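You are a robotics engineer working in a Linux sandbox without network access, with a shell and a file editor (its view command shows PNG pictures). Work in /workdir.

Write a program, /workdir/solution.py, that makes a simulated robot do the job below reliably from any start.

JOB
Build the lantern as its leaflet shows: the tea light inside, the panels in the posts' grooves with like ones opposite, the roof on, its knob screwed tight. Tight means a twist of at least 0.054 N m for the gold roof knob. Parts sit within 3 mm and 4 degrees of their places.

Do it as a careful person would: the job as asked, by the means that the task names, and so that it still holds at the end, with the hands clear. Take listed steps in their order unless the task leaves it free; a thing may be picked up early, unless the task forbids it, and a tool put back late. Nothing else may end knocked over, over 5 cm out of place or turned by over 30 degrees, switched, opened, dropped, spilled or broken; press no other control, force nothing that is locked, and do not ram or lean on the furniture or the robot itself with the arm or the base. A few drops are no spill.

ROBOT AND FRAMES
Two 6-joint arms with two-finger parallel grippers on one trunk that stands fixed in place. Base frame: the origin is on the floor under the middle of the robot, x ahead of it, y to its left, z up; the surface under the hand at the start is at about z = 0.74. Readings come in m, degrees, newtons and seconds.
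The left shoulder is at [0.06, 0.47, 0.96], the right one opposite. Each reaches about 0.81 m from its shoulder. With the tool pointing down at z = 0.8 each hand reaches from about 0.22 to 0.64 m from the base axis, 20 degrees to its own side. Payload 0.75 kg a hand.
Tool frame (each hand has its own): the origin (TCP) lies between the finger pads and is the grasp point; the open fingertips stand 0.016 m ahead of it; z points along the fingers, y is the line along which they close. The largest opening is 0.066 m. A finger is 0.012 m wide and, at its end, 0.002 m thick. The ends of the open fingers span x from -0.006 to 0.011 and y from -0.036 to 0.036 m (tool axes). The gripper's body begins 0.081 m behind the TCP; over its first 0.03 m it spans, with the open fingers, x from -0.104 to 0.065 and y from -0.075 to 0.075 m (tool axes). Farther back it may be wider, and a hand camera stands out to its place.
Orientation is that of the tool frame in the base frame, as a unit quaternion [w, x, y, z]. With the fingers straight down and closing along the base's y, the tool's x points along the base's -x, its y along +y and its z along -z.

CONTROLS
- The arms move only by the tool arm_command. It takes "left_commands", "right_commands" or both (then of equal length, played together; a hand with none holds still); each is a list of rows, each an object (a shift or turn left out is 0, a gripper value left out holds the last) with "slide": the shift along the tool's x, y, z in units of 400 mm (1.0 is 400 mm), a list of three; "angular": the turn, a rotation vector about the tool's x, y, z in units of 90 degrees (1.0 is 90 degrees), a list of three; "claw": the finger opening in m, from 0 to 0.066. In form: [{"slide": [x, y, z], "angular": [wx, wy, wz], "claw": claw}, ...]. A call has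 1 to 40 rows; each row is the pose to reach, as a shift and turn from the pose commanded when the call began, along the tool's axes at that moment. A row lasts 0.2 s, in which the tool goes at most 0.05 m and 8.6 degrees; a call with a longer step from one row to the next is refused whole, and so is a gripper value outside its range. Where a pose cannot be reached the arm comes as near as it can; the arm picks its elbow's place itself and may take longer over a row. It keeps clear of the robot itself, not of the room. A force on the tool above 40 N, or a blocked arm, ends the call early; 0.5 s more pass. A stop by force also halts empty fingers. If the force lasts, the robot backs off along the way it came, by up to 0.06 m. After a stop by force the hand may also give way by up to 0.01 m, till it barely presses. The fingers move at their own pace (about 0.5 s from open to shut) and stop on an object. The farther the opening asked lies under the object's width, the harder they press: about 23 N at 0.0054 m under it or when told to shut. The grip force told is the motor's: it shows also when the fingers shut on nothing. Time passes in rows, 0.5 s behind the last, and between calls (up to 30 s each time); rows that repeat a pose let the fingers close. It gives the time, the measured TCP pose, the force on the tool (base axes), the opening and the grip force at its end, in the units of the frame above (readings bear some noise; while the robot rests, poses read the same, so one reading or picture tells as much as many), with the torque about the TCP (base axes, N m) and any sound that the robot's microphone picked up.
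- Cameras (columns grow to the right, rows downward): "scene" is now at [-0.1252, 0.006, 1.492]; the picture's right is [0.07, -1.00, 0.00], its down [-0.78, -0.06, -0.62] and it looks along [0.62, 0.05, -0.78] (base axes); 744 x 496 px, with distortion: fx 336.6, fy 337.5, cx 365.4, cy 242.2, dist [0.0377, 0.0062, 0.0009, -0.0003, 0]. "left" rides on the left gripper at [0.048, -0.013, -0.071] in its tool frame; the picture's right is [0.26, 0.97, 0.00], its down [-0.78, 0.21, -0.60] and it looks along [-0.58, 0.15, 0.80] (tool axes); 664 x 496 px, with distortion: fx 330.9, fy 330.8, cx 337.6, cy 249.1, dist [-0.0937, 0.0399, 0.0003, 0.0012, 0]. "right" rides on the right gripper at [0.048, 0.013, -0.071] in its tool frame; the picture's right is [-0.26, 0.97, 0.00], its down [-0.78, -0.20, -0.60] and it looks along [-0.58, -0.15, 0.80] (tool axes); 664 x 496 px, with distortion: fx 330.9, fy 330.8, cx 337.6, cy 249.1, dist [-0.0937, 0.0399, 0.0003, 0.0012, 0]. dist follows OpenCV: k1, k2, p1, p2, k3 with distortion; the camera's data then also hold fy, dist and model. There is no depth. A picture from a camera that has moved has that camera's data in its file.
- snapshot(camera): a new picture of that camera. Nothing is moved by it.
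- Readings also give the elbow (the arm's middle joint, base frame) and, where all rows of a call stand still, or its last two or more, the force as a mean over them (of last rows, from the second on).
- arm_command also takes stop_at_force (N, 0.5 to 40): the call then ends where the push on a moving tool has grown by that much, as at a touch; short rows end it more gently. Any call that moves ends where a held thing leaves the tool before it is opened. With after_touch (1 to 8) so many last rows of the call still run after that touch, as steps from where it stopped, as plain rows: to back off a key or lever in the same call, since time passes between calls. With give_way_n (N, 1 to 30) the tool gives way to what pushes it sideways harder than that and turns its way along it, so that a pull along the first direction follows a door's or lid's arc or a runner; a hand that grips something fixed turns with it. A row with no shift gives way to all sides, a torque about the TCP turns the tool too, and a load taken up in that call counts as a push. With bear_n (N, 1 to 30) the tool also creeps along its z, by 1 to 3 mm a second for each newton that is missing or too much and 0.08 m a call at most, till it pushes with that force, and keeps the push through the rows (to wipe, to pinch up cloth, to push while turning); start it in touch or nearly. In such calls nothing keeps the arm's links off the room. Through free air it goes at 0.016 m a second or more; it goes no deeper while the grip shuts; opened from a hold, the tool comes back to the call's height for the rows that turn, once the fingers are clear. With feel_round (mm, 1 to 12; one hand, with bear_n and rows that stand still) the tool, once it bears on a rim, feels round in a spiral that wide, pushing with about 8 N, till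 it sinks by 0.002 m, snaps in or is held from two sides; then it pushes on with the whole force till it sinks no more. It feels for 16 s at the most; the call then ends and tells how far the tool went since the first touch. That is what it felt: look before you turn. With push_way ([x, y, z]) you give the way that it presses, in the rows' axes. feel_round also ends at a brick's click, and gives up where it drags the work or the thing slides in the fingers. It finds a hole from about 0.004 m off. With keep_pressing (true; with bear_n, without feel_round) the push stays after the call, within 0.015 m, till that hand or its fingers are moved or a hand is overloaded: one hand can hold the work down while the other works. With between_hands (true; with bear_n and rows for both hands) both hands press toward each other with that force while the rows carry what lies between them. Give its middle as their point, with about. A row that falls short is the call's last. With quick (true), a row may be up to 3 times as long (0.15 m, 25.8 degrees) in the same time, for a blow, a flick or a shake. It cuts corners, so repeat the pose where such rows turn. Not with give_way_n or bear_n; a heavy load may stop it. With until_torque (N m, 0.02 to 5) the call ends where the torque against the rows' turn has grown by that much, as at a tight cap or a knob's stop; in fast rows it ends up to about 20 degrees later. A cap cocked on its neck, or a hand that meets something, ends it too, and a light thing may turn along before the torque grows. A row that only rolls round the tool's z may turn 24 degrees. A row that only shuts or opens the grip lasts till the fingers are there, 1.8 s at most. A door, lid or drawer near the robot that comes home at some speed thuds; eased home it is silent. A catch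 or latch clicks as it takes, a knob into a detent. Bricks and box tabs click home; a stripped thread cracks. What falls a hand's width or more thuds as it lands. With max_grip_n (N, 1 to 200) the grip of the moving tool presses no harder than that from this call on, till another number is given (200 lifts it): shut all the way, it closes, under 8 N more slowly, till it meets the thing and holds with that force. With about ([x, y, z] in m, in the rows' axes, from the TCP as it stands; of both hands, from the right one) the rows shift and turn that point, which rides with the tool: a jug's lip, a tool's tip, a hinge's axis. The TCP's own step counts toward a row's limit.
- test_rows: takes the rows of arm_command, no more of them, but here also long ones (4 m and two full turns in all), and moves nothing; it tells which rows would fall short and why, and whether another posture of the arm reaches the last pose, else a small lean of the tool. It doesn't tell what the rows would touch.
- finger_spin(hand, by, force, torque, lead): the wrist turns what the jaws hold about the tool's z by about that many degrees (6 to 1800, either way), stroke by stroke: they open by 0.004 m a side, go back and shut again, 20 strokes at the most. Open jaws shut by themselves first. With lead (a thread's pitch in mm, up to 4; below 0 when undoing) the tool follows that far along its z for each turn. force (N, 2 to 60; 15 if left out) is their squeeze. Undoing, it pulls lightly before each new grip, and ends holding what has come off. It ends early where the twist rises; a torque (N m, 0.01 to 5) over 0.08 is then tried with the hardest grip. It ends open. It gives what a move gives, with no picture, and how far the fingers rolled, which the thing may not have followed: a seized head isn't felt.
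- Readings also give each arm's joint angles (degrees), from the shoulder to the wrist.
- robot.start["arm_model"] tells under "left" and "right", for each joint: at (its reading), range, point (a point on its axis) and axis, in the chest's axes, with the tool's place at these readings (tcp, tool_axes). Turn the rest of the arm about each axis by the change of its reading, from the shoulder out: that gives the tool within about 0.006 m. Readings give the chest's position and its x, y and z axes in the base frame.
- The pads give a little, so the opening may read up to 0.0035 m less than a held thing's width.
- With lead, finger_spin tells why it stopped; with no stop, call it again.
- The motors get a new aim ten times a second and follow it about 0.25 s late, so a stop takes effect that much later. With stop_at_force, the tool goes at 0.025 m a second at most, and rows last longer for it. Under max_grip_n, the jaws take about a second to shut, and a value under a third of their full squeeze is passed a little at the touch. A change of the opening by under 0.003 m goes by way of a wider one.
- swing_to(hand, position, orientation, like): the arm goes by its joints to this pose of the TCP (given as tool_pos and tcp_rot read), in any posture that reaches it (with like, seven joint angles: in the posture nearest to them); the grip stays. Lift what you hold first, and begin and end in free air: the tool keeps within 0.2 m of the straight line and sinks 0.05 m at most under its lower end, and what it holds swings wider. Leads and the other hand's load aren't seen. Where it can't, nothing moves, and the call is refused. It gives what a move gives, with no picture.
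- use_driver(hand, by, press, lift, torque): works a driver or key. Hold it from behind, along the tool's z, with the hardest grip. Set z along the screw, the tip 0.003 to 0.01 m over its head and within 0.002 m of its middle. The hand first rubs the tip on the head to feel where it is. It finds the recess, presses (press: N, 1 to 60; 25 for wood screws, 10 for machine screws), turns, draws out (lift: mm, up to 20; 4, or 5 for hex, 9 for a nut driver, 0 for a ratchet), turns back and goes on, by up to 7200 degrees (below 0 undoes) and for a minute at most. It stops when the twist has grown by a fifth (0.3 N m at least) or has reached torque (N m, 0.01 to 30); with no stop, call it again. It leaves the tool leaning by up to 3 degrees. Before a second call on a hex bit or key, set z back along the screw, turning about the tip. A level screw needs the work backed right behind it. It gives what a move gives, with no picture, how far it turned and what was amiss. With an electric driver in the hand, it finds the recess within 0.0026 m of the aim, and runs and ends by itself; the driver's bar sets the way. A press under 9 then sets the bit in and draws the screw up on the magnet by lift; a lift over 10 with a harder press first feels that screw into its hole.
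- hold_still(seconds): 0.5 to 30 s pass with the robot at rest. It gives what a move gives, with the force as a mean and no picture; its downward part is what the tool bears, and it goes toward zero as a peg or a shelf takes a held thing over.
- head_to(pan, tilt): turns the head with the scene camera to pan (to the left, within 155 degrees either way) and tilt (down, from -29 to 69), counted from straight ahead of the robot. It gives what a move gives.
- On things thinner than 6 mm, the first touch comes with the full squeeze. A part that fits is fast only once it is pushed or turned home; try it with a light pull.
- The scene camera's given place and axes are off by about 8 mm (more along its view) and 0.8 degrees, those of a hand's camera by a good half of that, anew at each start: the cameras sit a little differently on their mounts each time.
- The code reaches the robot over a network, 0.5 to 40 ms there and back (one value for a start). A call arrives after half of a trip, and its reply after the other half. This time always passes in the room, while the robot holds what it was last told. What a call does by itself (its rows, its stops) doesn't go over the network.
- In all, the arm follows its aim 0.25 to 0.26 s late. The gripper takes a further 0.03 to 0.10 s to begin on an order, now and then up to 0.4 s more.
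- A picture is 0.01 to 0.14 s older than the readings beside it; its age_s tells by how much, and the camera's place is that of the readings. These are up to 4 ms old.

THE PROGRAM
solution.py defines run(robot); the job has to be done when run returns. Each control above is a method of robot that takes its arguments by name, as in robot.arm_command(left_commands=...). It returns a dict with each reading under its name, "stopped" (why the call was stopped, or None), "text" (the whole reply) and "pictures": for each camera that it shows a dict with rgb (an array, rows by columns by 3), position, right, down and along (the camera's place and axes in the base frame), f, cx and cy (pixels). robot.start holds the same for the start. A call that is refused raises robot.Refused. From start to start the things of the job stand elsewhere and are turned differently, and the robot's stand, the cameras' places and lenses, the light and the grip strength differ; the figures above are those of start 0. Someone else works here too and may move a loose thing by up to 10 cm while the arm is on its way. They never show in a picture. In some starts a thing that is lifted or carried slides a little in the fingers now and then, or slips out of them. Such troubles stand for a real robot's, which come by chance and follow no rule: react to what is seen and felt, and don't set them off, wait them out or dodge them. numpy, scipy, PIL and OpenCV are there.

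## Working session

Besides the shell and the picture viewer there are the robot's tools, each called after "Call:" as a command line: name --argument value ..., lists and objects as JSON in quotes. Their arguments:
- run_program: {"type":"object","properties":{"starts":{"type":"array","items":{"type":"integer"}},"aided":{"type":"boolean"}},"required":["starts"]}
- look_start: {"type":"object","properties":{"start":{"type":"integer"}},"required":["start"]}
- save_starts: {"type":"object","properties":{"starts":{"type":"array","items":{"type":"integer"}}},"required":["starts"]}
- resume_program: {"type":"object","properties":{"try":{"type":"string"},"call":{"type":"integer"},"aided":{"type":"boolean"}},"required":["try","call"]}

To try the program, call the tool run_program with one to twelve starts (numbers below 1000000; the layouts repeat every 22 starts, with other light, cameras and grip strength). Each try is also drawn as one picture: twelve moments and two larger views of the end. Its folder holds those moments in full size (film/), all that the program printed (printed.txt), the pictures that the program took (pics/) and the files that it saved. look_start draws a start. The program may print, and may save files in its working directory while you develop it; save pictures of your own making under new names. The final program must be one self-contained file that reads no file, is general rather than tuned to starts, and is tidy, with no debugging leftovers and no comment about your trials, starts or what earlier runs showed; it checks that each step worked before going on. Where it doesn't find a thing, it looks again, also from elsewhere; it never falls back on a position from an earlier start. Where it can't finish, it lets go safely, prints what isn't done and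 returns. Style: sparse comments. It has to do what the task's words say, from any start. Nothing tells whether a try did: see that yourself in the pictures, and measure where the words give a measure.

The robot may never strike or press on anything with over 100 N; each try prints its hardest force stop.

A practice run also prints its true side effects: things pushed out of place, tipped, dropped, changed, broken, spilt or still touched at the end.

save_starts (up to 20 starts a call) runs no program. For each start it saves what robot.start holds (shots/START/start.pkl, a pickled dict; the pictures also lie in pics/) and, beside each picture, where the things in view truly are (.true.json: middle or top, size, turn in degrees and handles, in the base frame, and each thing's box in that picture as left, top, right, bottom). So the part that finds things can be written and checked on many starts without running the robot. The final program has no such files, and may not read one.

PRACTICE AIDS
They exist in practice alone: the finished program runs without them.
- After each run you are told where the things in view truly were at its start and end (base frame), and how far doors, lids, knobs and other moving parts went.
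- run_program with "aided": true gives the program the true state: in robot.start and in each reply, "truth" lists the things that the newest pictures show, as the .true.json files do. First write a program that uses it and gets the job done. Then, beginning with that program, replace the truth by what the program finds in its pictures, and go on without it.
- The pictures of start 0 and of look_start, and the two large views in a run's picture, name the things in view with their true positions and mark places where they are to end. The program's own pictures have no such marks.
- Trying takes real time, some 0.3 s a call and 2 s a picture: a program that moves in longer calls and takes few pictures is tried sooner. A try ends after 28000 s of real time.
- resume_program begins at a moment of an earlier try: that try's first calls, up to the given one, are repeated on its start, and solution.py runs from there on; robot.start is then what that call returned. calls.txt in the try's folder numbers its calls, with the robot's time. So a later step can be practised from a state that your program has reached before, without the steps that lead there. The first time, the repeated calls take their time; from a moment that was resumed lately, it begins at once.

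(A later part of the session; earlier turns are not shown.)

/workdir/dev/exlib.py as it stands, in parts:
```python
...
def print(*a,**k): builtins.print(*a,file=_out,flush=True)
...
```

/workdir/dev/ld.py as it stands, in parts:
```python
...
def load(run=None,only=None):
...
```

View /tmp/m.png

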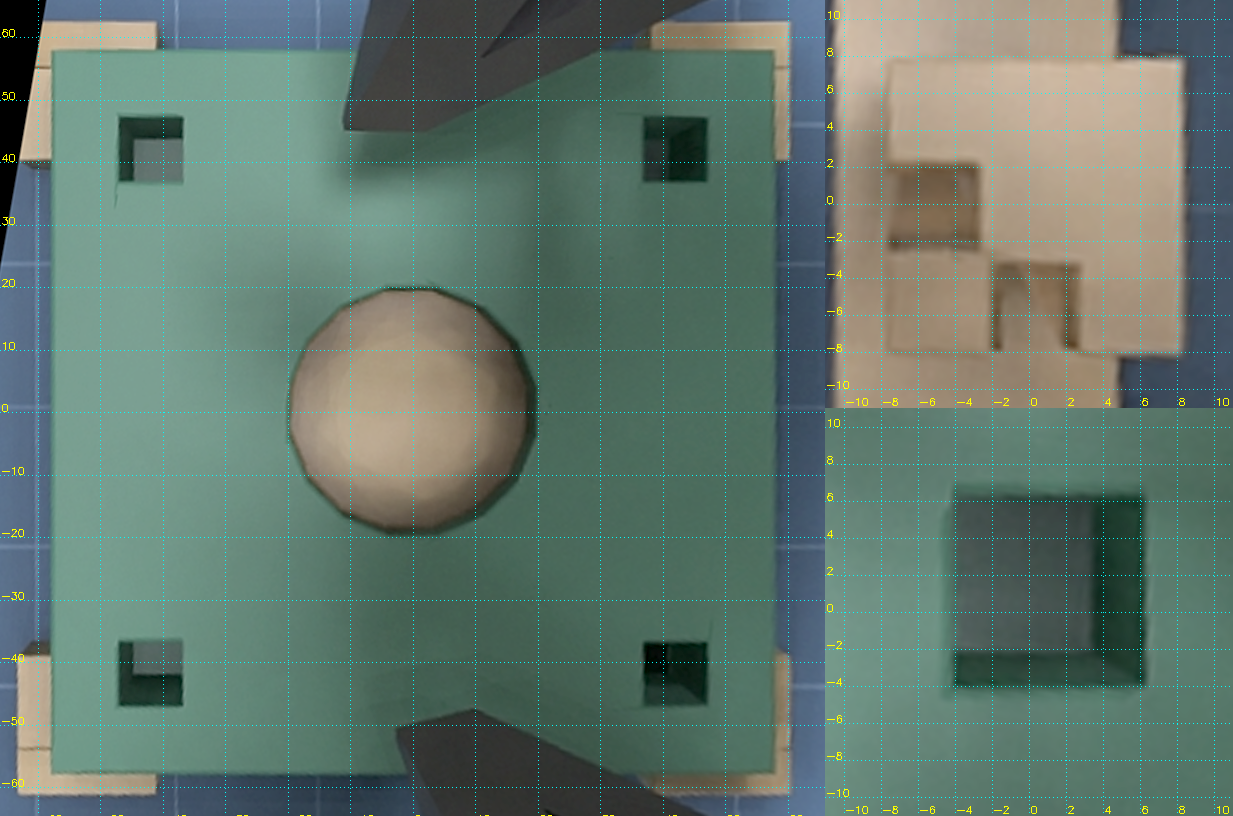

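```bash
cd /workdir/dev; ls -la; wc -l *.py; cat p1_core.py
```

```text
total 6068
drwxr-xr-x 2 agent agent    4096 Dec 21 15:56 .
drwxr-xr-x 7 agent agent    4096 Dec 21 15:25 ..
-rw-r--r-- 1 agent agent    1371 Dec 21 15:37 a1.py
-rw-r--r-- 1 agent agent    1766 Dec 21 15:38 a2.py
-rw-r--r-- 1 agent agent    1787 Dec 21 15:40 a3.py
-rw-r--r-- 1 agent agent     575 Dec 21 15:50 a4.py
-rw-r--r-- 1 agent agent   83561 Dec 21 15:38 cal.pkl
-rw-r--r-- 1 agent agent     702 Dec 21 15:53 dbg.py
-rw-r--r-- 1 agent agent    1103 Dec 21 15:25 e1.py
-rw-r--r-- 1 agent agent    1871 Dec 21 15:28 e2.py
-rw-r--r-- 1 agent agent    1048 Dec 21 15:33 e3.py
-rw-r--r-- 1 agent agent    1113 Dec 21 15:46 e4.py
-rw-r--r-- 1 agent agent    2251 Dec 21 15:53 e5.py
-rw-r--r-- 1 agent agent    4583 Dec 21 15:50 exlib.py
-rw-r--r-- 1 agent agent 3030427 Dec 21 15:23 grid0.png
-rw-r--r-- 1 agent agent 2984662 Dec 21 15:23 grid1.png
-rw-r--r-- 1 agent agent    1219 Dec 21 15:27 k0.py
-rw-r--r-- 1 agent agent    2638 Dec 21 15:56 ld.py
-rw-r--r-- 1 agent agent     647 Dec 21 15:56 m1.py
-rw-r--r-- 1 agent agent     884 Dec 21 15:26 mont.py
-rw-r--r-- 1 agent agent   16788 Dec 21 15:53 p1_core.py
-rw-r--r-- 1 agent agent    3122 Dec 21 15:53 p2_rig.py
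-rw-r--r-- 1 agent agent    1398 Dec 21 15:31 v0.py
-rw-r--r-- 1 agent agent    3497 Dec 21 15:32 v1.py
-rw-r--r-- 1 agent agent    2742 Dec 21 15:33 v2.py
   24 a1.py
   31 a2.py
   33 a3.py
   11 a4.py
   18 dbg.py
   22 e1.py
   40 e2.py
   19 e3.py
   23 e4.py
   36 e5.py
   94 exlib.py
   28 k0.py
   46 ld.py
   13 m1.py
   18 mont.py
  393 p1_core.py
   73 p2_rig.py
   27 v0.py
   60 v1.py
   43 v2.py
 1052 total
"""Builds the lantern kit. Poses are 4x4 matrices in the frame of the project board's top face."""
import itertools
import math

import cv2
import numpy as np
from scipy.spatial.transform import Rotation

TABLE_HEIGHT = 0.74
BOARD = np.array([0.33, 0.72, 0.012])
GRID = 0.0254
BASE_SIDE, BASE_TOP = 0.116, 0.018
NEST = np.array([0.04, 0.0, 0.0])
UP = np.array([0.0, 0.0, 1.0])


class Trouble(Exception):
    """A step did not work out."""


# ---------------------------------------------------------------- geometry

def pose(p=(0, 0, 0), R=None):
    T = np.eye(4)
    T[:3, 3] = p
    if R is not None:
        T[:3, :3] = R
    return T


def spin(v):
    return Rotation.from_rotvec(v).as_matrix()


def turn_of(R):
    return Rotation.from_matrix(R).as_rotvec()


def about(axis, degrees):
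    """Rotation matrices about a coordinate axis, for one angle or an array of them."""
    a = np.radians(degrees)
    R = np.zeros(np.shape(a) + (3, 3))
    i, j = (axis + 1) % 3, (axis + 2) % 3
    R[..., axis, axis] = 1
    R[..., i, i] = R[..., j, j] = np.cos(a)
    R[..., j, i] = np.sin(a)
    R[..., i, j] = -np.sin(a)
    return R


def inv(T):
    return np.linalg.inv(T)


def twist(v):
    return pose(v[3:], spin(v[:3]))


def gap(A, B):
    """The turn and shift, in the common frame's axes, that take pose A to pose B."""
    return np.concatenate([turn_of(B[..., :3, :3] @ np.swapaxes(A[..., :3, :3], -1, -2)),
                           B[..., :3, 3] - A[..., :3, 3]], -1)


def nudged(T, v):
    return pose(T[:3, 3] + v[3:], spin(v[:3]) @ T[:3, :3])


def shifted(T, d):
    return pose(T[:3, 3] + d, T[:3, :3])


def moved(T, points):
    return np.asarray(points) @ T[:3, :3].T + T[:3, 3]


def unit(v):
    return v / np.maximum(np.linalg.norm(v, axis=-1, keepdims=True), 1e-12)


def upright(p, yaw=0.0):
    return pose(p, about(2, yaw))


def yaw_of(T):
    return math.degrees(math.atan2(T[1, 0] - T[0, 1], T[0, 0] + T[1, 1]))


def tilt_of(T):
    return math.degrees(math.acos(np.clip(T[2, 2], -1, 1)))


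def wrap(a, period=360.0):
    return (a + period / 2) % period - period / 2


def hand_axes(yaw, lean=0.0, roll=0.0):
    """Fingers down, camera on the side opposite to yaw; lean swings them toward yaw, roll sideways."""
    return about(2, yaw) @ about(0, roll) @ about(1, 180.0 - lean)


# ---------------------------------------------------------------- cameras

class Picture:
    def __init__(self, data, T=None):
        self.rgb = np.ascontiguousarray(data["rgb"][..., :3])
        self.K = np.array([[data["f"], 0, data["cx"]], [0, data.get("fy", data["f"]), data["cy"]], [0, 0, 1.0]])
        self.dist = np.array(data.get("dist", np.zeros(5)), float)
        u, _, vt = np.linalg.svd(np.array([data["right"], data["down"], data["along"]], float).T)
        self.told = pose(data["position"], u @ vt)
        self.T = self.told if T is None else T
        self.log = np.log(cv2.GaussianBlur(self.rgb.astype(np.float32), (0, 0), 0.7) + 6)

    def project(self, points):
        X = (np.asarray(points) - self.T[:3, 3]) @ self.T[:3, :3]
        x, y = np.moveaxis(X[..., :2] / np.maximum(X[..., 2:], 1e-4), -1, 0)
        k1, k2, p1, p2 = self.dist[:4]
        r2 = np.minimum(x * x + y * y, 4.0)
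        k = 1 + k1 * r2 + k2 * r2 * r2
        return np.stack([self.K[0, 0] * (x * k + 2 * p1 * x * y + p2 * (r2 + 2 * x * x)) + self.K[0, 2],
                         self.K[1, 1] * (y * k + 2 * p2 * x * y + p1 * (r2 + 2 * y * y)) + self.K[1, 2]], -1)

    def rays(self, uv):
        """Directions in the camera's own axes."""
        uv = np.asarray(uv, float).reshape(-1, 1, 2)
        n = cv2.undistortPointsIter(uv, self.K, self.dist, None, None, (3, 12, 1e-7)).reshape(-1, 2)
        return np.c_[n, np.ones(len(n))]

    def on_level(self, uv, z):
        d = self.rays(uv) @ self.T[:3, :3].T
        return self.T[:3, 3] + d * ((z - self.T[2, 3]) / np.minimum(d[:, 2:], -1e-3))

    def inside(self, uv, margin=0):
        h, w = self.rgb.shape[:2]
        return (uv[..., 0] >= margin) & (uv[..., 0] <= w - 1 - margin) & \
               (uv[..., 1] >= margin) & (uv[..., 1] <= h - 1 - margin)

    def blue(self):
        r, g, b = np.moveaxis(self.log, -1, 0)
        return (b - r > 0.26) & (b - g > 0.10) & (b > 3.6)

    def green(self):
        r, g, b = np.moveaxis(self.log, -1, 0)
        return (g - r > 0.2) & (g - b > 0.06) & (g > 3.3)


def pixels(mask, step=1):
    v, u = np.nonzero(mask[::step, ::step])
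    return np.c_[u, v] * float(step)


def grid_marks(pic):
    """Points on the board's printed lines, with the lines' normals in the picture."""
    m = cv2.morphologyEx(pic.blue().astype(np.uint8), cv2.MORPH_CLOSE, np.ones((5, 5), np.uint8))
    m = cv2.erode(m, np.ones((7, 7), np.uint8), borderValue=0) > 0
    g = cv2.GaussianBlur(np.log(pic.rgb[..., :2].astype(np.float32).sum(2) + 10), (0, 0), 1.2)
    gy, gx = np.gradient(g)
    gxy, gxx = np.gradient(gx)
    gyy = np.gradient(gy, axis=0)
    jxx, jyy, jxy = (cv2.GaussianBlur(v * m, (0, 0), 3.0) for v in (gx * gx, gy * gy, gx * gy))
    angle = 0.5 * np.arctan2(2 * jxy[m], (jxx - jyy)[m])
    straight = np.hypot(2 * jxy[m], (jxx - jyy)[m]) > 0.55 * (jxx + jyy)[m]
    n = np.c_[np.cos(angle), np.sin(angle)]
    bend = gxx[m] * n[:, 0] ** 2 + 2 * gxy[m] * n[:, 0] * n[:, 1] + gyy[m] * n[:, 1] ** 2
    off = n * (-(gx[m] * n[:, 0] + gy[m] * n[:, 1]) / np.minimum(bend, -1e-6))[:, None]
    ok = straight & (bend < -0.007) & (np.abs(off).max(1, initial=0) < 0.55)
    return (pixels(m) + off)[ok], n[ok]


def locate_by_grid(pic, sure):
    """The camera's pose from the board's grid, in the cell nearest to pic.T, and its information matrix."""
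    uv, n = grid_marks(pic)
    if len(uv) < 150:
        return None
    ray, beside = pic.rays(uv), pic.rays(uv + n)
    plane = unit(np.cross(ray, pic.rays(uv + n[:, ::-1] * [-1, 1])))
    R, t = pic.T[:3, :3], pic.T[:3, 3]
    keep = unit(ray @ R.T)[:, 2] < -0.25
    ray, beside, plane = ray[keep], beside[keep], plane[keep]
    for scale in (0.12, 0.08, 0.05, 0.03, 0.02, 0.02, None)[6 if sure else 0:]:
        M = plane @ R.T
        along = np.abs(M[:, :2]).argmin(1)
        r = M[np.arange(len(M)), along]
        if scale:
            J = np.cross(M, np.eye(3)[along])
            Jw = J.T / (1 + (r / scale) ** 2) ** 2
            R = spin(-np.linalg.solve(Jw @ J + 0.05 * np.eye(3), Jw @ r)) @ R
    keep = np.abs(r) < 0.1
    ray, beside, k = ray[keep], beside[keep], 1 - along[keep]
    if len(k) < 120:
        return None
    i = np.arange(len(k))

    def level(rays):
        d = rays @ R.T
        return d[:, :2] / -d[:, 2:]

    far = np.linalg.norm(level(ray) - 0.6 * np.median(level(ray), 0), axis=1)
    rank = far.argsort().argsort() / len(far)
    heights = t[2] + np.arange(-1, 1.01, 0.025) * (0.008 if sure else 0.04)
    waves = np.exp(2j * np.pi / GRID * np.outer(heights, level(ray)[i, k]) - (far / np.quantile(far, 0.45)) ** 2)
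    waves = np.c_[waves[:, k == 0].sum(1), waves[:, k == 1].sum(1)]
    best = np.abs(waves).sum(1).argmax()
    t = np.r_[-np.angle(waves[best]) / 2 / np.pi * GRID, heights[best]]
    for share, scale in ((.25, 4), (.25, 2), (.4, 2), (.6, 2), (.8, 1.5), (1, 1.5), (1, 1), (1, .6), (1, .5), (1, .5)):
        d, u = ray @ R.T, level(ray)[i, k]
        per_metre = 1 / (t[2] * np.abs(level(beside)[i, k] - u))
        r = wrap(t[k] + t[2] * u, GRID) * per_metre
        slope = np.c_[np.eye(2)[k], u]
        J = np.c_[np.cross(d, slope) * (t[2] / -d[:, 2:]), slope] * per_metre[:, None]
        Jw = J.T * (rank <= share) / (1 + (r / scale) ** 2) ** 2
        step = -np.linalg.solve(Jw @ J + np.diag([1e3] * 3 + [1e4] * 3), Jw @ r)
        R, t = spin(step[:3]) @ R, t + step[3:]
    good = np.abs(r) < 1
    if good.mean() < 0.8 or min((good & (k == 0)).sum(), (good & (k == 1)).sum()) < 30:
        return None
    t[:2] = pic.T[:2, 3] + wrap(t[:2] - pic.T[:2, 3], GRID)
    return pose(t, R), Jw @ J


def settle_cell(pic):
    """Shifts pic.T by whole grid cells until the board's outline and the green base lie where they belong."""
    blue, green = pic.on_level(pixels(pic.blue(), 3), 0)[:, :2], pixels(pic.green(), 3)
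    if len(green) < 100:
        return False
    green = pic.on_level(green, BASE_TOP)[:, :2]
    cells = np.array(list(itertools.product(range(-2, 3), repeat=2))) * GRID

    def on_base(xy):
        return (np.abs(xy - NEST[:2]).max(1) < BASE_SIDE / 2).sum()

    scores = np.array([on_base(green + c) - on_base(blue + c)
                       - (np.abs(blue + c) > BOARD[:2] / 2 + 0.003).any(1).sum() for c in cells])
    pic.T = shifted(pic.T, np.r_[cells[scores.argmax()], 0])
    return scores.max() > 100


# ---------------------------------------------------------------- arms

UPPER_ARM, FOREARM, HAND = np.array([0.05955, 0, 0.3]), 0.3, 0.19974
LIMITS = np.array([[-170, 170], [-100, 68], [22, 172], [-170, 170], [-100, 121], [-171, 171]], float)
SAG = np.array([0, 0.186, 0.073, 0.45, 0.1, 0])
BAND = np.array([0.19, 0.7, 0.45, 0.25, 0.28, 0.33])
BAND_PER_LOAD = np.array([0, 0.065, 0, 0, 0, 0])
# base turn and shift, joint offsets, camera mount turn and shift, flex of shoulder and elbow
CAL_SPREAD = np.r_[[0.015] * 3, [0.015] * 3, 1.5, 1.0, 1.0, 3.0, 2.0, 3.0, [0.007] * 3, [0.004] * 3, 0.05, 0.15]


class Arm:
    def __init__(self, name, start):
        self.name = name
        self.sign = -1.0 if name == "left" else 1.0
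        model, chest = start["arm_model"][name], np.array(start["chest position"])
        self.shoulder = chest + model["point"][1]
        tool = pose(chest + model["tcp"], np.array(model["tool_axes"]).T)
        mount = inv(tool) @ Picture(start["pictures"][name]).told
        self.told_mount = pose(mount[:3, 3], Rotation.from_matrix(mount[:3, :3]).as_matrix())
        self.told_stand = np.eye(4)
        self.cal = np.zeros(len(CAL_SPREAD))
        self.sights = []
        self.read(start)
        self.aim = self.q - self.sag(self.q)
        self.way = np.zeros(6)

    def chain(self, q):
        """Elbow, wrist, tool pose and joint axes as the motors tell them, in the robot's frame."""
        s = self.sign
        R0 = about(2, s * q[..., 0])
        R1 = R0 @ about(1, q[..., 1])
        R2 = R1 @ about(1, q[..., 2])
        R3 = R2 @ about(2, s * q[..., 3])
        R = R3 @ about(1, q[..., 4]) @ about(2, s * q[..., 5])
        elbow = self.shoulder + R1 @ UPPER_ARM
        wrist = elbow + R2[..., 2] * FOREARM
        T = np.zeros(q.shape[:-1] + (4, 4))
        T[..., :3, :3], T[..., :3, 3], T[..., 3, 3] = R, wrist + R[..., 2] * HAND, 1
        return elbow, wrist, T, (s * R0[..., 2], R0[..., 1], R0[..., 1], s * R2[..., 2], R3[..., 1], s * R[..., 2])

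    def loads(self, q):
        elbow, wrist, T, axes = self.chain(q)
        hand = 0.9 * 0.095 * T[..., :3, 2]
        fore = hand + (0.9 + 0.75 * 0.55) * (wrist - elbow)
        whole = fore + (0.9 + 0.75 + 0.8 * 0.68) * (elbow - self.shoulder)
        return np.stack([(a * np.cross(m, -9.81 * UP)).sum(-1)
                         for a, m in zip(axes, (whole, whole, fore, hand, hand, hand))], -1)

    def sag(self, q):
        return SAG * self.loads(q)

    def band(self, q):
        return BAND + BAND_PER_LOAD * np.abs(self.loads(q))

    def read(self, reply):
        """Takes over the readings; the tool's pose sharpens the rounded joint angles."""
        told = np.array(reply[self.name + "_joint angles"], float)[[0, 1, 3, 4, 5, 6]]
        w, x, y, z = reply[self.name + "_tcp_rot"]
        T = pose(reply[self.name + "_tool_pos"], Rotation.from_quat([x, y, z, w]).as_matrix())
        near = self.chain(told + np.vstack([np.zeros(6), 0.01 * np.eye(6)]))[2]
        weight = 1 / np.array([6e-4] * 3 + [5e-5] * 3)
        J = (gap(near[0], near[1:]) / 0.01 * weight).T
        self.q = told + np.linalg.solve(J.T @ J + np.eye(6) / 0.03 ** 2, J.T @ (gap(near[0], T) * weight))
        self.width = reply[self.name + "_gripper_width"]
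        self.force = np.array(reply[self.name + "_ft_force"], float)
        self.torque = np.array(reply[self.name + "_ft_torque"], float)

    def stand(self, cal=None):
        cal = self.cal if cal is None else cal
        return self.told_stand @ pose(self.shoulder) @ twist(cal[:6]) @ pose(-self.shoulder)

    def mount(self, cal=None):
        return self.told_mount @ twist((self.cal if cal is None else cal)[12:18])

    def slack(self, q, cal):
        return cal[6:12] + np.r_[0, cal[18:20], 0, 0, 0] * (self.loads(q) - [0, 7, 3.7, 0, 0, 0])

    def tool(self, q=None, cal=None):
        """Where the tool truly is at these readings."""
        q, cal = self.q if q is None else q, self.cal if cal is None else cal
        return self.stand(cal) @ self.chain(q + self.slack(q, cal))[2]

    def camera(self, q=None):
        return self.tool(q) @ self.mount()

    def solve(self, T):
        """Readings that put the tool at these poses, and by how many degrees they keep within the limits."""
        T = inv(self.stand()) @ T
        w = T[..., :3, 3] - T[..., :3, 2] * HAND - self.shoulder
        upper, crook = np.linalg.norm(UPPER_ARM), math.atan2(UPPER_ARM[0], UPPER_ARM[2])
        cos = ((w * w).sum(-1) - upper ** 2 - FOREARM ** 2) / (2 * upper * FOREARM)
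        bend = np.arccos(np.clip(cos, -1, 1))
        waist = np.degrees(np.arctan2(w[..., 1], w[..., 0]))
        lift = np.degrees(np.arctan2(np.hypot(w[..., 0], w[..., 1]), w[..., 2]) - crook
                          - np.arctan2(FOREARM * np.sin(bend), upper + FOREARM * np.cos(bend)))
        elbow = np.degrees(bend + crook)
        M = np.swapaxes(about(2, waist) @ about(1, lift + elbow), -1, -2) @ T[..., :3, :3]
        q = np.stack([self.sign * waist, lift, elbow, self.sign * np.degrees(np.arctan2(M[..., 1, 2], M[..., 0, 2])),
                      np.degrees(np.arccos(np.clip(M[..., 2, 2], -1, 1))),
                      self.sign * np.degrees(np.arctan2(M[..., 2, 1], -M[..., 2, 0]))], -1)
        q = q - self.slack(q - self.cal[6:12], self.cal)
        q[..., 5] = wrap(q[..., 5])
        room = np.minimum(q - LIMITS[:, 0], LIMITS[:, 1] - q).min(-1)
        return q, np.minimum(room, q[..., 4] - 12) - 1000 * np.maximum(cos - 1, 0)

    def learn(self, T, information):
        """Refits the arm's errors to all camera poses seen so far, trusting the newest most."""
        self.sights = self.sights[:8] + self.sights[8:][-40:] + [(self.q, T, np.linalg.inv(information) * 4)]
        q, seen, spread = (np.array(v) for v in zip(*self.sights))
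        floor = np.tile([0.0015] * 3 + [0.0005] * 3, (len(q), 1))
        floor[-1] /= 12
        white = np.linalg.inv(np.linalg.cholesky(spread + floor[:, :, None] ** 2 * np.eye(6)))

        def misfit(cal):
            return (white @ gap(self.tool(q, cal) @ self.mount(cal), seen)[..., None]).ravel()

        for _ in range(3 if len(q) < 6 else 1):
            r = misfit(self.cal)
            J = np.array([misfit(self.cal + d) - r for d in np.diag(CAL_SPREAD * 1e-3)]).T * 1e3
            self.cal = self.cal - CAL_SPREAD * np.linalg.solve(J.T @ J + np.eye(len(CAL_SPREAD)),
                                                               J.T @ r + self.cal / CAL_SPREAD)

    def aims_for(self, path):
        """Motor aims that make the soft, sticky joints follow this path of readings."""
        anchor, aims = self.q.copy(), []
        lead = self.aim - self.q + self.sag(self.q)
        for q, sag, band in zip(path, self.sag(path), self.band(path)):
            going = np.abs(q - anchor) > 0.04
            way = np.where(going, np.sign(q - anchor), self.way)
            keeps = (way == self.way) & (np.abs(lead - way * band) < 0.35 * band)
            lead = np.where(going & ~keeps, way * band, lead)
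            anchor, self.way = np.where(going, q, anchor), way
            aims.append(q - sag + lead)
        return np.array(aims)

    def rows(self, aims, claw=None):
        T = inv(self.chain(self.aim)[2]) @ self.chain(np.asarray(aims))[2]
        rows = [{"slide": (t[:3, 3] / 0.4).tolist(), "angular": (turn_of(t[:3, :3]) / (math.pi / 2)).tolist()} for t in T]
        return rows if claw is None else [dict(row, claw=float(claw)) for row in rows]

    def spaced(self, aims):
        """The same aims with more put in wherever a step is too long for one row."""
        out, last = [], self.aim
        for aim in aims:
            n = 1
            while True:
                part = last + np.outer(np.arange(n + 1) / n, aim - last)
                T = self.chain(part)[2]
                step = gap(T[:-1], T[1:])
                if np.linalg.norm(step[:, 3:], axis=1).max() < 0.048 and np.linalg.norm(step[:, :3], axis=1).max() < 0.145:
                    break
                n += 1
            out.extend(part[1:])
            last = aim
        return np.array(out)
```

```bash
cd /workdir/dev; cat p2_rig.py; cat dbg.py; cat ld.py; cat e5.py; cat m1.py; ls ../runs
```

```text
class Rig:
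    """The robot, moved and read in the board's frame."""

    def __init__(self, robot):
        self.robot = robot
        self.left, self.right = self.arms = [Arm(name, robot.start) for name in ("left", "right")]
        self.reply = robot.start

    def take(self, reply):
        self.reply = reply
        for arm in self.arms:
            arm.read(reply)
        return reply

    def send(self, arm, aims, claw=None, **options):
        """Plays these motor aims; False if the arm was stopped or fell short."""
        aims = arm.spaced(aims)
        for first in range(0, len(aims), 40):
            part = aims[first:first + 40]
            reply = self.take(self.robot.arm_command(**{arm.name + "_commands": arm.rows(part, claw)}, **options))
            arm.aim = part[-1]
            if reply["stopped"] or "as far as the arm can" in reply["text"]:
                note("cut short", reply["stopped"], [l for l in reply["text"].split("\n") if "as far" in l])
                arm.aim, arm.way = arm.q - arm.sag(arm.q), np.zeros(6)
                return False
        return True

    def follow(self, arm, path, claw=None, **options):
        return self.send(arm, arm.aims_for(np.asarray(path)), claw, **options)

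    def swing(self, arm, q):
        aim = q - arm.sag(q)
        T = arm.chain(aim)[2]
        x, y, z, w = Rotation.from_matrix(T[:3, :3]).as_quat().tolist()
        way = np.sign(q - arm.q)
        self.take(self.robot.swing_to(hand=arm.name, position=T[:3, 3].tolist(), orientation=[w, x, y, z],
                                      like=np.insert(aim, 2, 0).tolist()))
        arm.aim, arm.way = aim, way

    def line(self, arm, T, step=0.012):
        """Joint readings along the straight way from where the tool is to T."""
        start = arm.tool()
        d = gap(start, T)
        n = max(1, math.ceil(max(np.linalg.norm(d[3:]), 0.15 * np.linalg.norm(d[:3])) / step))
        return arm.solve(np.array([nudged(start, d * k / n) for k in range(1, n + 1)]))

    def glide(self, arm, T, step=0.012, claw=None, **options):
        path, room = self.line(arm, T, step)
        if room.min() < -4:
            raise Trouble("a pose is out of reach")
        return self.follow(arm, path, claw, **options)

    def grip(self, arm, width, **options):
        self.send(arm, [arm.aim] * 3, width, **options)

    def look(self, arm):
        """A picture from the hand, placed by the board's grid where that shows."""
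        pic = Picture(self.robot.snapshot(camera=arm.name)["pictures"][arm.name], arm.camera())
        guess = pic.T
        found = len(arm.sights) > 2 and locate_by_grid(pic, True) or locate_by_grid(pic, False)
        if found:
            pic.T = found[0]
            if arm.sights or settle_cell(pic):
                arm.learn(pic.T, found[1])
            else:
                found = None
        note("look", arm.name, "miss", gap(guess, pic.T) * ([57.3] * 3 + [1e3] * 3) if found else None)
        pic.placed, pic.T, pic.arm = bool(found), arm.camera(), arm
        pic.tool, pic.width = arm.tool(), arm.width
        keep(pic)
        return pic


import os, pickle
np.set_printoptions(precision=2, suppress=True, linewidth=220)
_out = open('out.txt', 'w') if 'runs' in os.getcwd() else None
_n = [0]
def note(*a):
    print(*a, file=_out, flush=True)
def keep(pic, **more):
    if _out is None: return
    _n[0] += 1
    d = {k: v for k, v in vars(pic).items() if k in ('K', 'dist', 'T', 'told', 'placed', 'tool', 'width')}
    d['png'] = cv2.imencode('.png', pic.rgb)[1]
    if getattr(pic, 'arm', None): d.update(name=pic.arm.name, q=pic.arm.q, cal=pic.arm.cal, mount=pic.arm.mount())
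    d.update(more); d.update(getattr(pic, 'extra', {}))
    pic.number = _n[0]
    note('  pic', _n[0])
    with open('pics.pkl', 'ab') as f: pickle.dump(d, f)
import sys,glob,os
_src=''.join(open('/workdir/dev/'+f).read() for f in sorted(os.listdir('/workdir/dev')) if f[0]=='p' and f[1].isdigit() and f.endswith('.py'))+open('/workdir/dev/dbg.py').read()
open('/tmp/all_%d.py'%os.getpid(),'w').write(_src)
exec(compile(_src,'/tmp/all_%d.py'%os.getpid(),'exec'))
def rundir(run=None):
    if run is None: return sorted(glob.glob('/workdir/runs/*/'),key=os.path.getmtime)[-1]
    return sorted(glob.glob(f'/workdir/runs/{run}*/'))[-1]
def load(run=None,only=None):
    out={}; n=0
    with open(rundir(run)+'pics.pkl','rb') as f:
        while True:
            try: d=pickle.load(f)
            except EOFError: break
            n+=1
            if only and n not in only: continue
            K=d['K']; p=Picture(dict(rgb=cv2.imdecode(d.pop('png'),1),f=K[0,0],fy=K[1,1],cx=K[0,2],cy=K[1,2],dist=d['dist'],right=[1,0,0],down=[0,1,0],along=[0,0,1],position=[0,0,0]))
            vars(p).update(d); p.number=n; out[n]=p
    return out
def sheet(ims,cols=3,sc=1,out='/tmp/m.png',rot=False,labels=None):
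    o=[]
    for i,im in enumerate(ims):
        lab=labels[i] if labels else str(getattr(im,'number',''))
        im=getattr(im,'rgb',im)
        if rot: im=im[::-1,::-1]
        im=cv2.resize(im,None,fx=sc,fy=sc,interpolation=cv2.INTER_CUBIC if sc>1 else cv2.INTER_AREA)
        cv2.putText(im,lab,(4,14),0,0.5,(255,255,0),1); o.append(im)
    H=max(i.shape[0] for i in o);W=max(i.shape[1] for i in o)
    o=[np.pad(i,((0,H-i.shape[0]),(0,W-i.shape[1]),(0,0))) for i in o]
    while len(o)%cols: o.append(np.zeros_like(o[0]))
    cv2.imwrite(out,np.vstack([np.hstack(o[i:i+cols]) for i in range(0,len(o),cols)])[...,::-1])
def ortho(p,T,u0,u1,v0,v1,res,gamma=1):
    """view of the plane z=0 of frame T; u right, v up"""
    U,V=np.meshgrid(np.arange(u0,u1,res)+res/2,np.arange(v1,v0,-res)-res/2)
    uv=p.project(moved(T,np.stack([U,V,0*U],-1))).astype(np.float32)
    im=cv2.remap(p.rgb,uv[...,0],uv[...,1],cv2.INTER_CUBIC)
    return (255*(im/255.)**gamma).astype(np.uint8)
def ticks(im,u0,u1,v0,v1,res,st):
    im=im.copy()
    for u in np.arange(math.ceil(u0/st)*st,u1,st):
        x=int(round((u-u0)/res)); im[::4,x:x+1]=(0,255,255); cv2.putText(im,'%g'%round(u*1e3,1),(x+1,im.shape[0]-3),0,0.35,(255,255,0),1)
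    for v in np.arange(math.ceil(v0/st)*st,v1,st):
        y=int(round((v1-v)/res)); im[y:y+1,::4]=(0,255,255); cv2.putText(im,'%g'%round(v*1e3,1),(1,y-1),0,0.35,(255,255,0),1)
    return im
if __name__=='__main__':
    n=list(map(int,sys.argv[4:])); P=load(None if sys.argv[1]=='-' else sys.argv[1],n)
    sheet([P[i] for i in n],int(sys.argv[2]),float(sys.argv[3]),rot=True)


def run(robot):
    rig = Rig(robot); L, Rr = rig.left, rig.right
    b = [t for t in robot.start['truth'] if t['name'] == 'blue project board'][0]['centre']
    for a in rig.arms: a.told_stand = pose([-b[0], -b[1], -0.752])
    def park(a): rig.swing(a, a.solve(pose([0.3 - b[0], -a.sign * 0.42 - b[1], 0.26], hand_axes(0)))[0])
    def sw(a, p, R):
        q, room = a.solve(pose(p, R)); note('swing', q, room); rig.swing(a, q)
    def gl(a, p, R, fix=1, **k):
        T = pose(p, R); rig.glide(a, T, **k); note('glide', gap(T, a.tool()) * ([57.3] * 3 + [1e3] * 3), a.force)
        for _ in range(fix):
            rig.glide(a, T); note('   fix', gap(T, a.tool()) * ([57.3] * 3 + [1e3] * 3))
    for a, o in ((L, Rr), (Rr, L)):
        park(o); s = -a.sign
        for p, yaw, lean in (([-0.07, s * 0.06, 0.2], -s * 30, 0), ([-0.05, s * 0.15, 0.2], -s * 90, 0), ([-0.0, s * 0.15, 0.2], -s * 170, -10), ([-0.05, s * 0.15, 0.2], s * 30, -20), ([0.0, s * 0.12, 0.2], s * 100, -35)):
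            sw(a, p, hand_axes(yaw, lean)); rig.look(a)
        note(a.cal * np.r_[[57.3] * 3, [1e3] * 3, [1] * 6, [57.3] * 3, [1e3] * 3, 1, 1])
    P = np.array([-0.09, -0.145, 0.1]); R = hand_axes(0, 0)
    sw(Rr, P + [0, 0, 0.08], R); rig.grip(Rr, 0.04)
    gl(Rr, P + [0, 0, 0.04], R); rig.look(Rr)
    gl(Rr, P, R, step=0.006); rig.look(Rr)
    rig.grip(Rr, 0.0); note('width', Rr.width, rig.reply['right_grip_force']); rig.look(Rr)
    gl(Rr, P + [0, 0, 0.03], R, step=0.006); note(rig.reply['text']); rig.look(Rr)
    gl(Rr, P + [0, 0, 0.12], R, fix=0)
    gl(Rr, [-0.08, 0.0, 0.2], R, fix=0); rig.look(Rr)
    # view it with the left camera
    sw(L, [-0.08, 0.2, 0.2], hand_axes(-90, 30)); rig.look(L)
    gl(L, [-0.08, 0.13, 0.12], hand_axes(-90, 30), fix=0); rig.look(L)
    gl(L, [-0.08, 0.04, 0.085], hand_axes(-90, 35), fix=0); rig.look(L)
    gl(Rr, [-0.08, 0.0, 0.2], hand_axes(45), fix=0); rig.look(L)
    gl(Rr, [-0.08, 0.0, 0.2], hand_axes(90), fix=0); rig.look(L)
    gl(L, [-0.08, 0.2, 0.15], hand_axes(-90, 45), fix=0); rig.look(L)
    gl(Rr, [-0.08, 0.0, 0.2], hand_axes(0), fix=0); rig.look(L)
    gl(L, [-0.08, 0.25, 0.2], hand_axes(-90, 20), fix=0)
    gl(Rr, [0.04 - 0.0425, -0.0425, 0.15], hand_axes(0), fix=1); rig.look(Rr); rig.look(L)
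exec(open('ld.py').read().split("if __name__")[0])
import v2
Q=v2.pics('005_start19'); O=np.array([0.4,-0.08,0.752])
def get(i):
    p=Picture(Q[i][2]); p.T=shifted(p.told,-O); p.T=locate_by_grid(p,False)[0]; return p
if __name__=='__main__':
    p=get(3); a=(-0.066,0.066,-0.066,0.066,0.00016)
    ims=[ticks(ortho(p,pose(NEST+[0,0,0.018]),*a,0.7),*a,0.01)]
    p=get(7); a=(-0.011,0.011,-0.011,0.011,0.000054)
    b=ticks(ortho(p,pose([-0.09,-0.195,0.114]),*a,0.7),*a,0.002)
    p=get(4); c=ticks(ortho(p,pose(NEST+[-0.0435,-0.0435,0.018]),*a,0.7),*a,0.002)
    ims.append(np.vstack([b,c]))
    sheet([np.hstack([ims[0][:816],ims[1][:816]])],1)
003_start10
004_start0
005_start19
006_start1
006_start3
007_start19
008_start19
009_start19
```

View /workdir/start0/pics/000_scene.png

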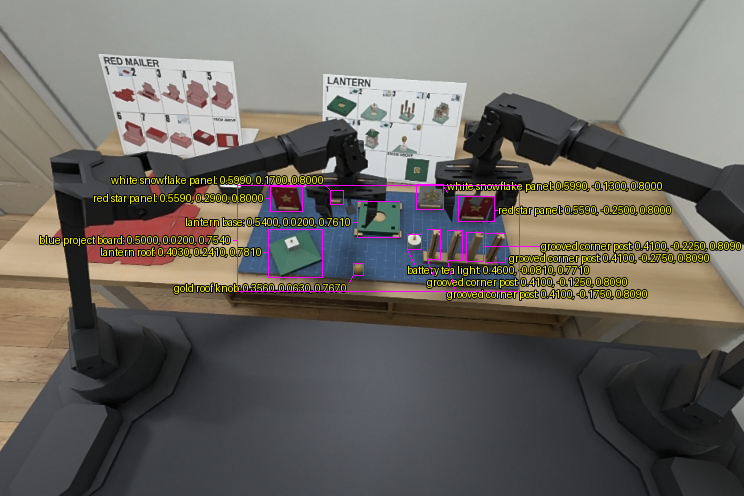

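```bash
cd /workdir/dev; cat ../shots/0/pics/000_scene.true.json | python3 -c "
import json,sys
d=json.load(sys.stdin)
for t in (d if isinstance(d,list) else d.get('things',d)): print(t)
"; python3 ld.py 009 3 0.8 12 14 15 21 22 24
```

```text
{'name': 'battery tea light', 'centre': [0.46, -0.081, 0.771], 'size': [0.038, 0.038, 0.038], 'yaw': 3.0, 'tilt': 0, 'foot_top_z': [0.752, 0.79], 'box': [407, 234, 421, 249]}
{'name': 'grooved corner post', 'centre': [0.41, -0.125, 0.809], 'size': [0.016, 0.016, 0.113], 'yaw': 0.0, 'tilt': 0, 'foot_top_z': [0.753, 0.866], 'box': [427, 229, 440, 259]}
{'name': 'grooved corner post', 'centre': [0.41, -0.175, 0.809], 'size': [0.016, 0.016, 0.113], 'yaw': 0.0, 'tilt': 0, 'foot_top_z': [0.753, 0.866], 'box': [447, 230, 462, 260]}
{'name': 'grooved corner post', 'centre': [0.41, -0.225, 0.809], 'size': [0.016, 0.016, 0.113], 'yaw': 90.0, 'tilt': 0, 'foot_top_z': [0.753, 0.866], 'box': [466, 232, 483, 261]}
{'name': 'grooved corner post', 'centre': [0.41, -0.275, 0.809], 'size': [0.016, 0.016, 0.113], 'yaw': -90.0, 'tilt': 0, 'foot_top_z': [0.753, 0.866], 'box': [485, 233, 505, 262]}
{'name': 'white snowflake panel', 'centre': [0.599, 0.17, 0.8], 'size': [0.077, 0.003, 0.096], 'yaw': -90.0, 'tilt': 1, 'foot_top_z': [0.752, 0.848], 'box': [330, 190, 343, 204]}
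{'name': 'red star panel', 'centre': [0.559, -0.25, 0.8], 'size': [0.077, 0.003, 0.096], 'yaw': -90.0, 'tilt': 1, 'foot_top_z': [0.752, 0.848], 'box': [458, 196, 494, 221]}
{'name': 'white snowflake panel', 'centre': [0.599, -0.13, 0.8], 'size': [0.077, 0.003, 0.096], 'yaw': -90.0, 'tilt': 1, 'foot_top_z': [0.752, 0.848], 'box': [416, 184, 443, 209]}
{'name': 'red star panel', 'centre': [0.559, 0.29, 0.8], 'size': [0.077, 0.003, 0.096], 'yaw': -90.0, 'tilt': 1, 'foot_top_z': [0.752, 0.848], 'box': [270, 186, 302, 211]}
{'name': 'lantern roof', 'centre': [0.403, 0.241, 0.781], 'size': [0.114, 0.114, 0.059], 'yaw': -149.0, 'tilt': 0, 'foot_top_z': [0.752, 0.811], 'box': [268, 229, 322, 277]}
{'name': 'gold roof knob', 'centre': [0.356, 0.063, 0.767], 'size': [0.025, 0.025, 0.031], 'yaw': -175.0, 'tilt': 0, 'foot_top_z': [0.752, 0.783], 'box': [353, 263, 363, 275]}
{'name': 'blue project board', 'centre': [0.5, 0.02, 0.754], 'size': [0.72, 0.33, 0.028], 'yaw': -90.0, 'tilt': 0, 'foot_top_z': [0.74, 0.768], 'box': [237, 185, 519, 291]}
{'name': 'lantern base', 'centre': [0.54, 0.02, 0.761], 'size': [0.116, 0.116, 0.018], 'yaw': -90.0, 'tilt': 0, 'foot_top_z': [0.752, 0.77], 'box': [357, 201, 399, 237]}
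```

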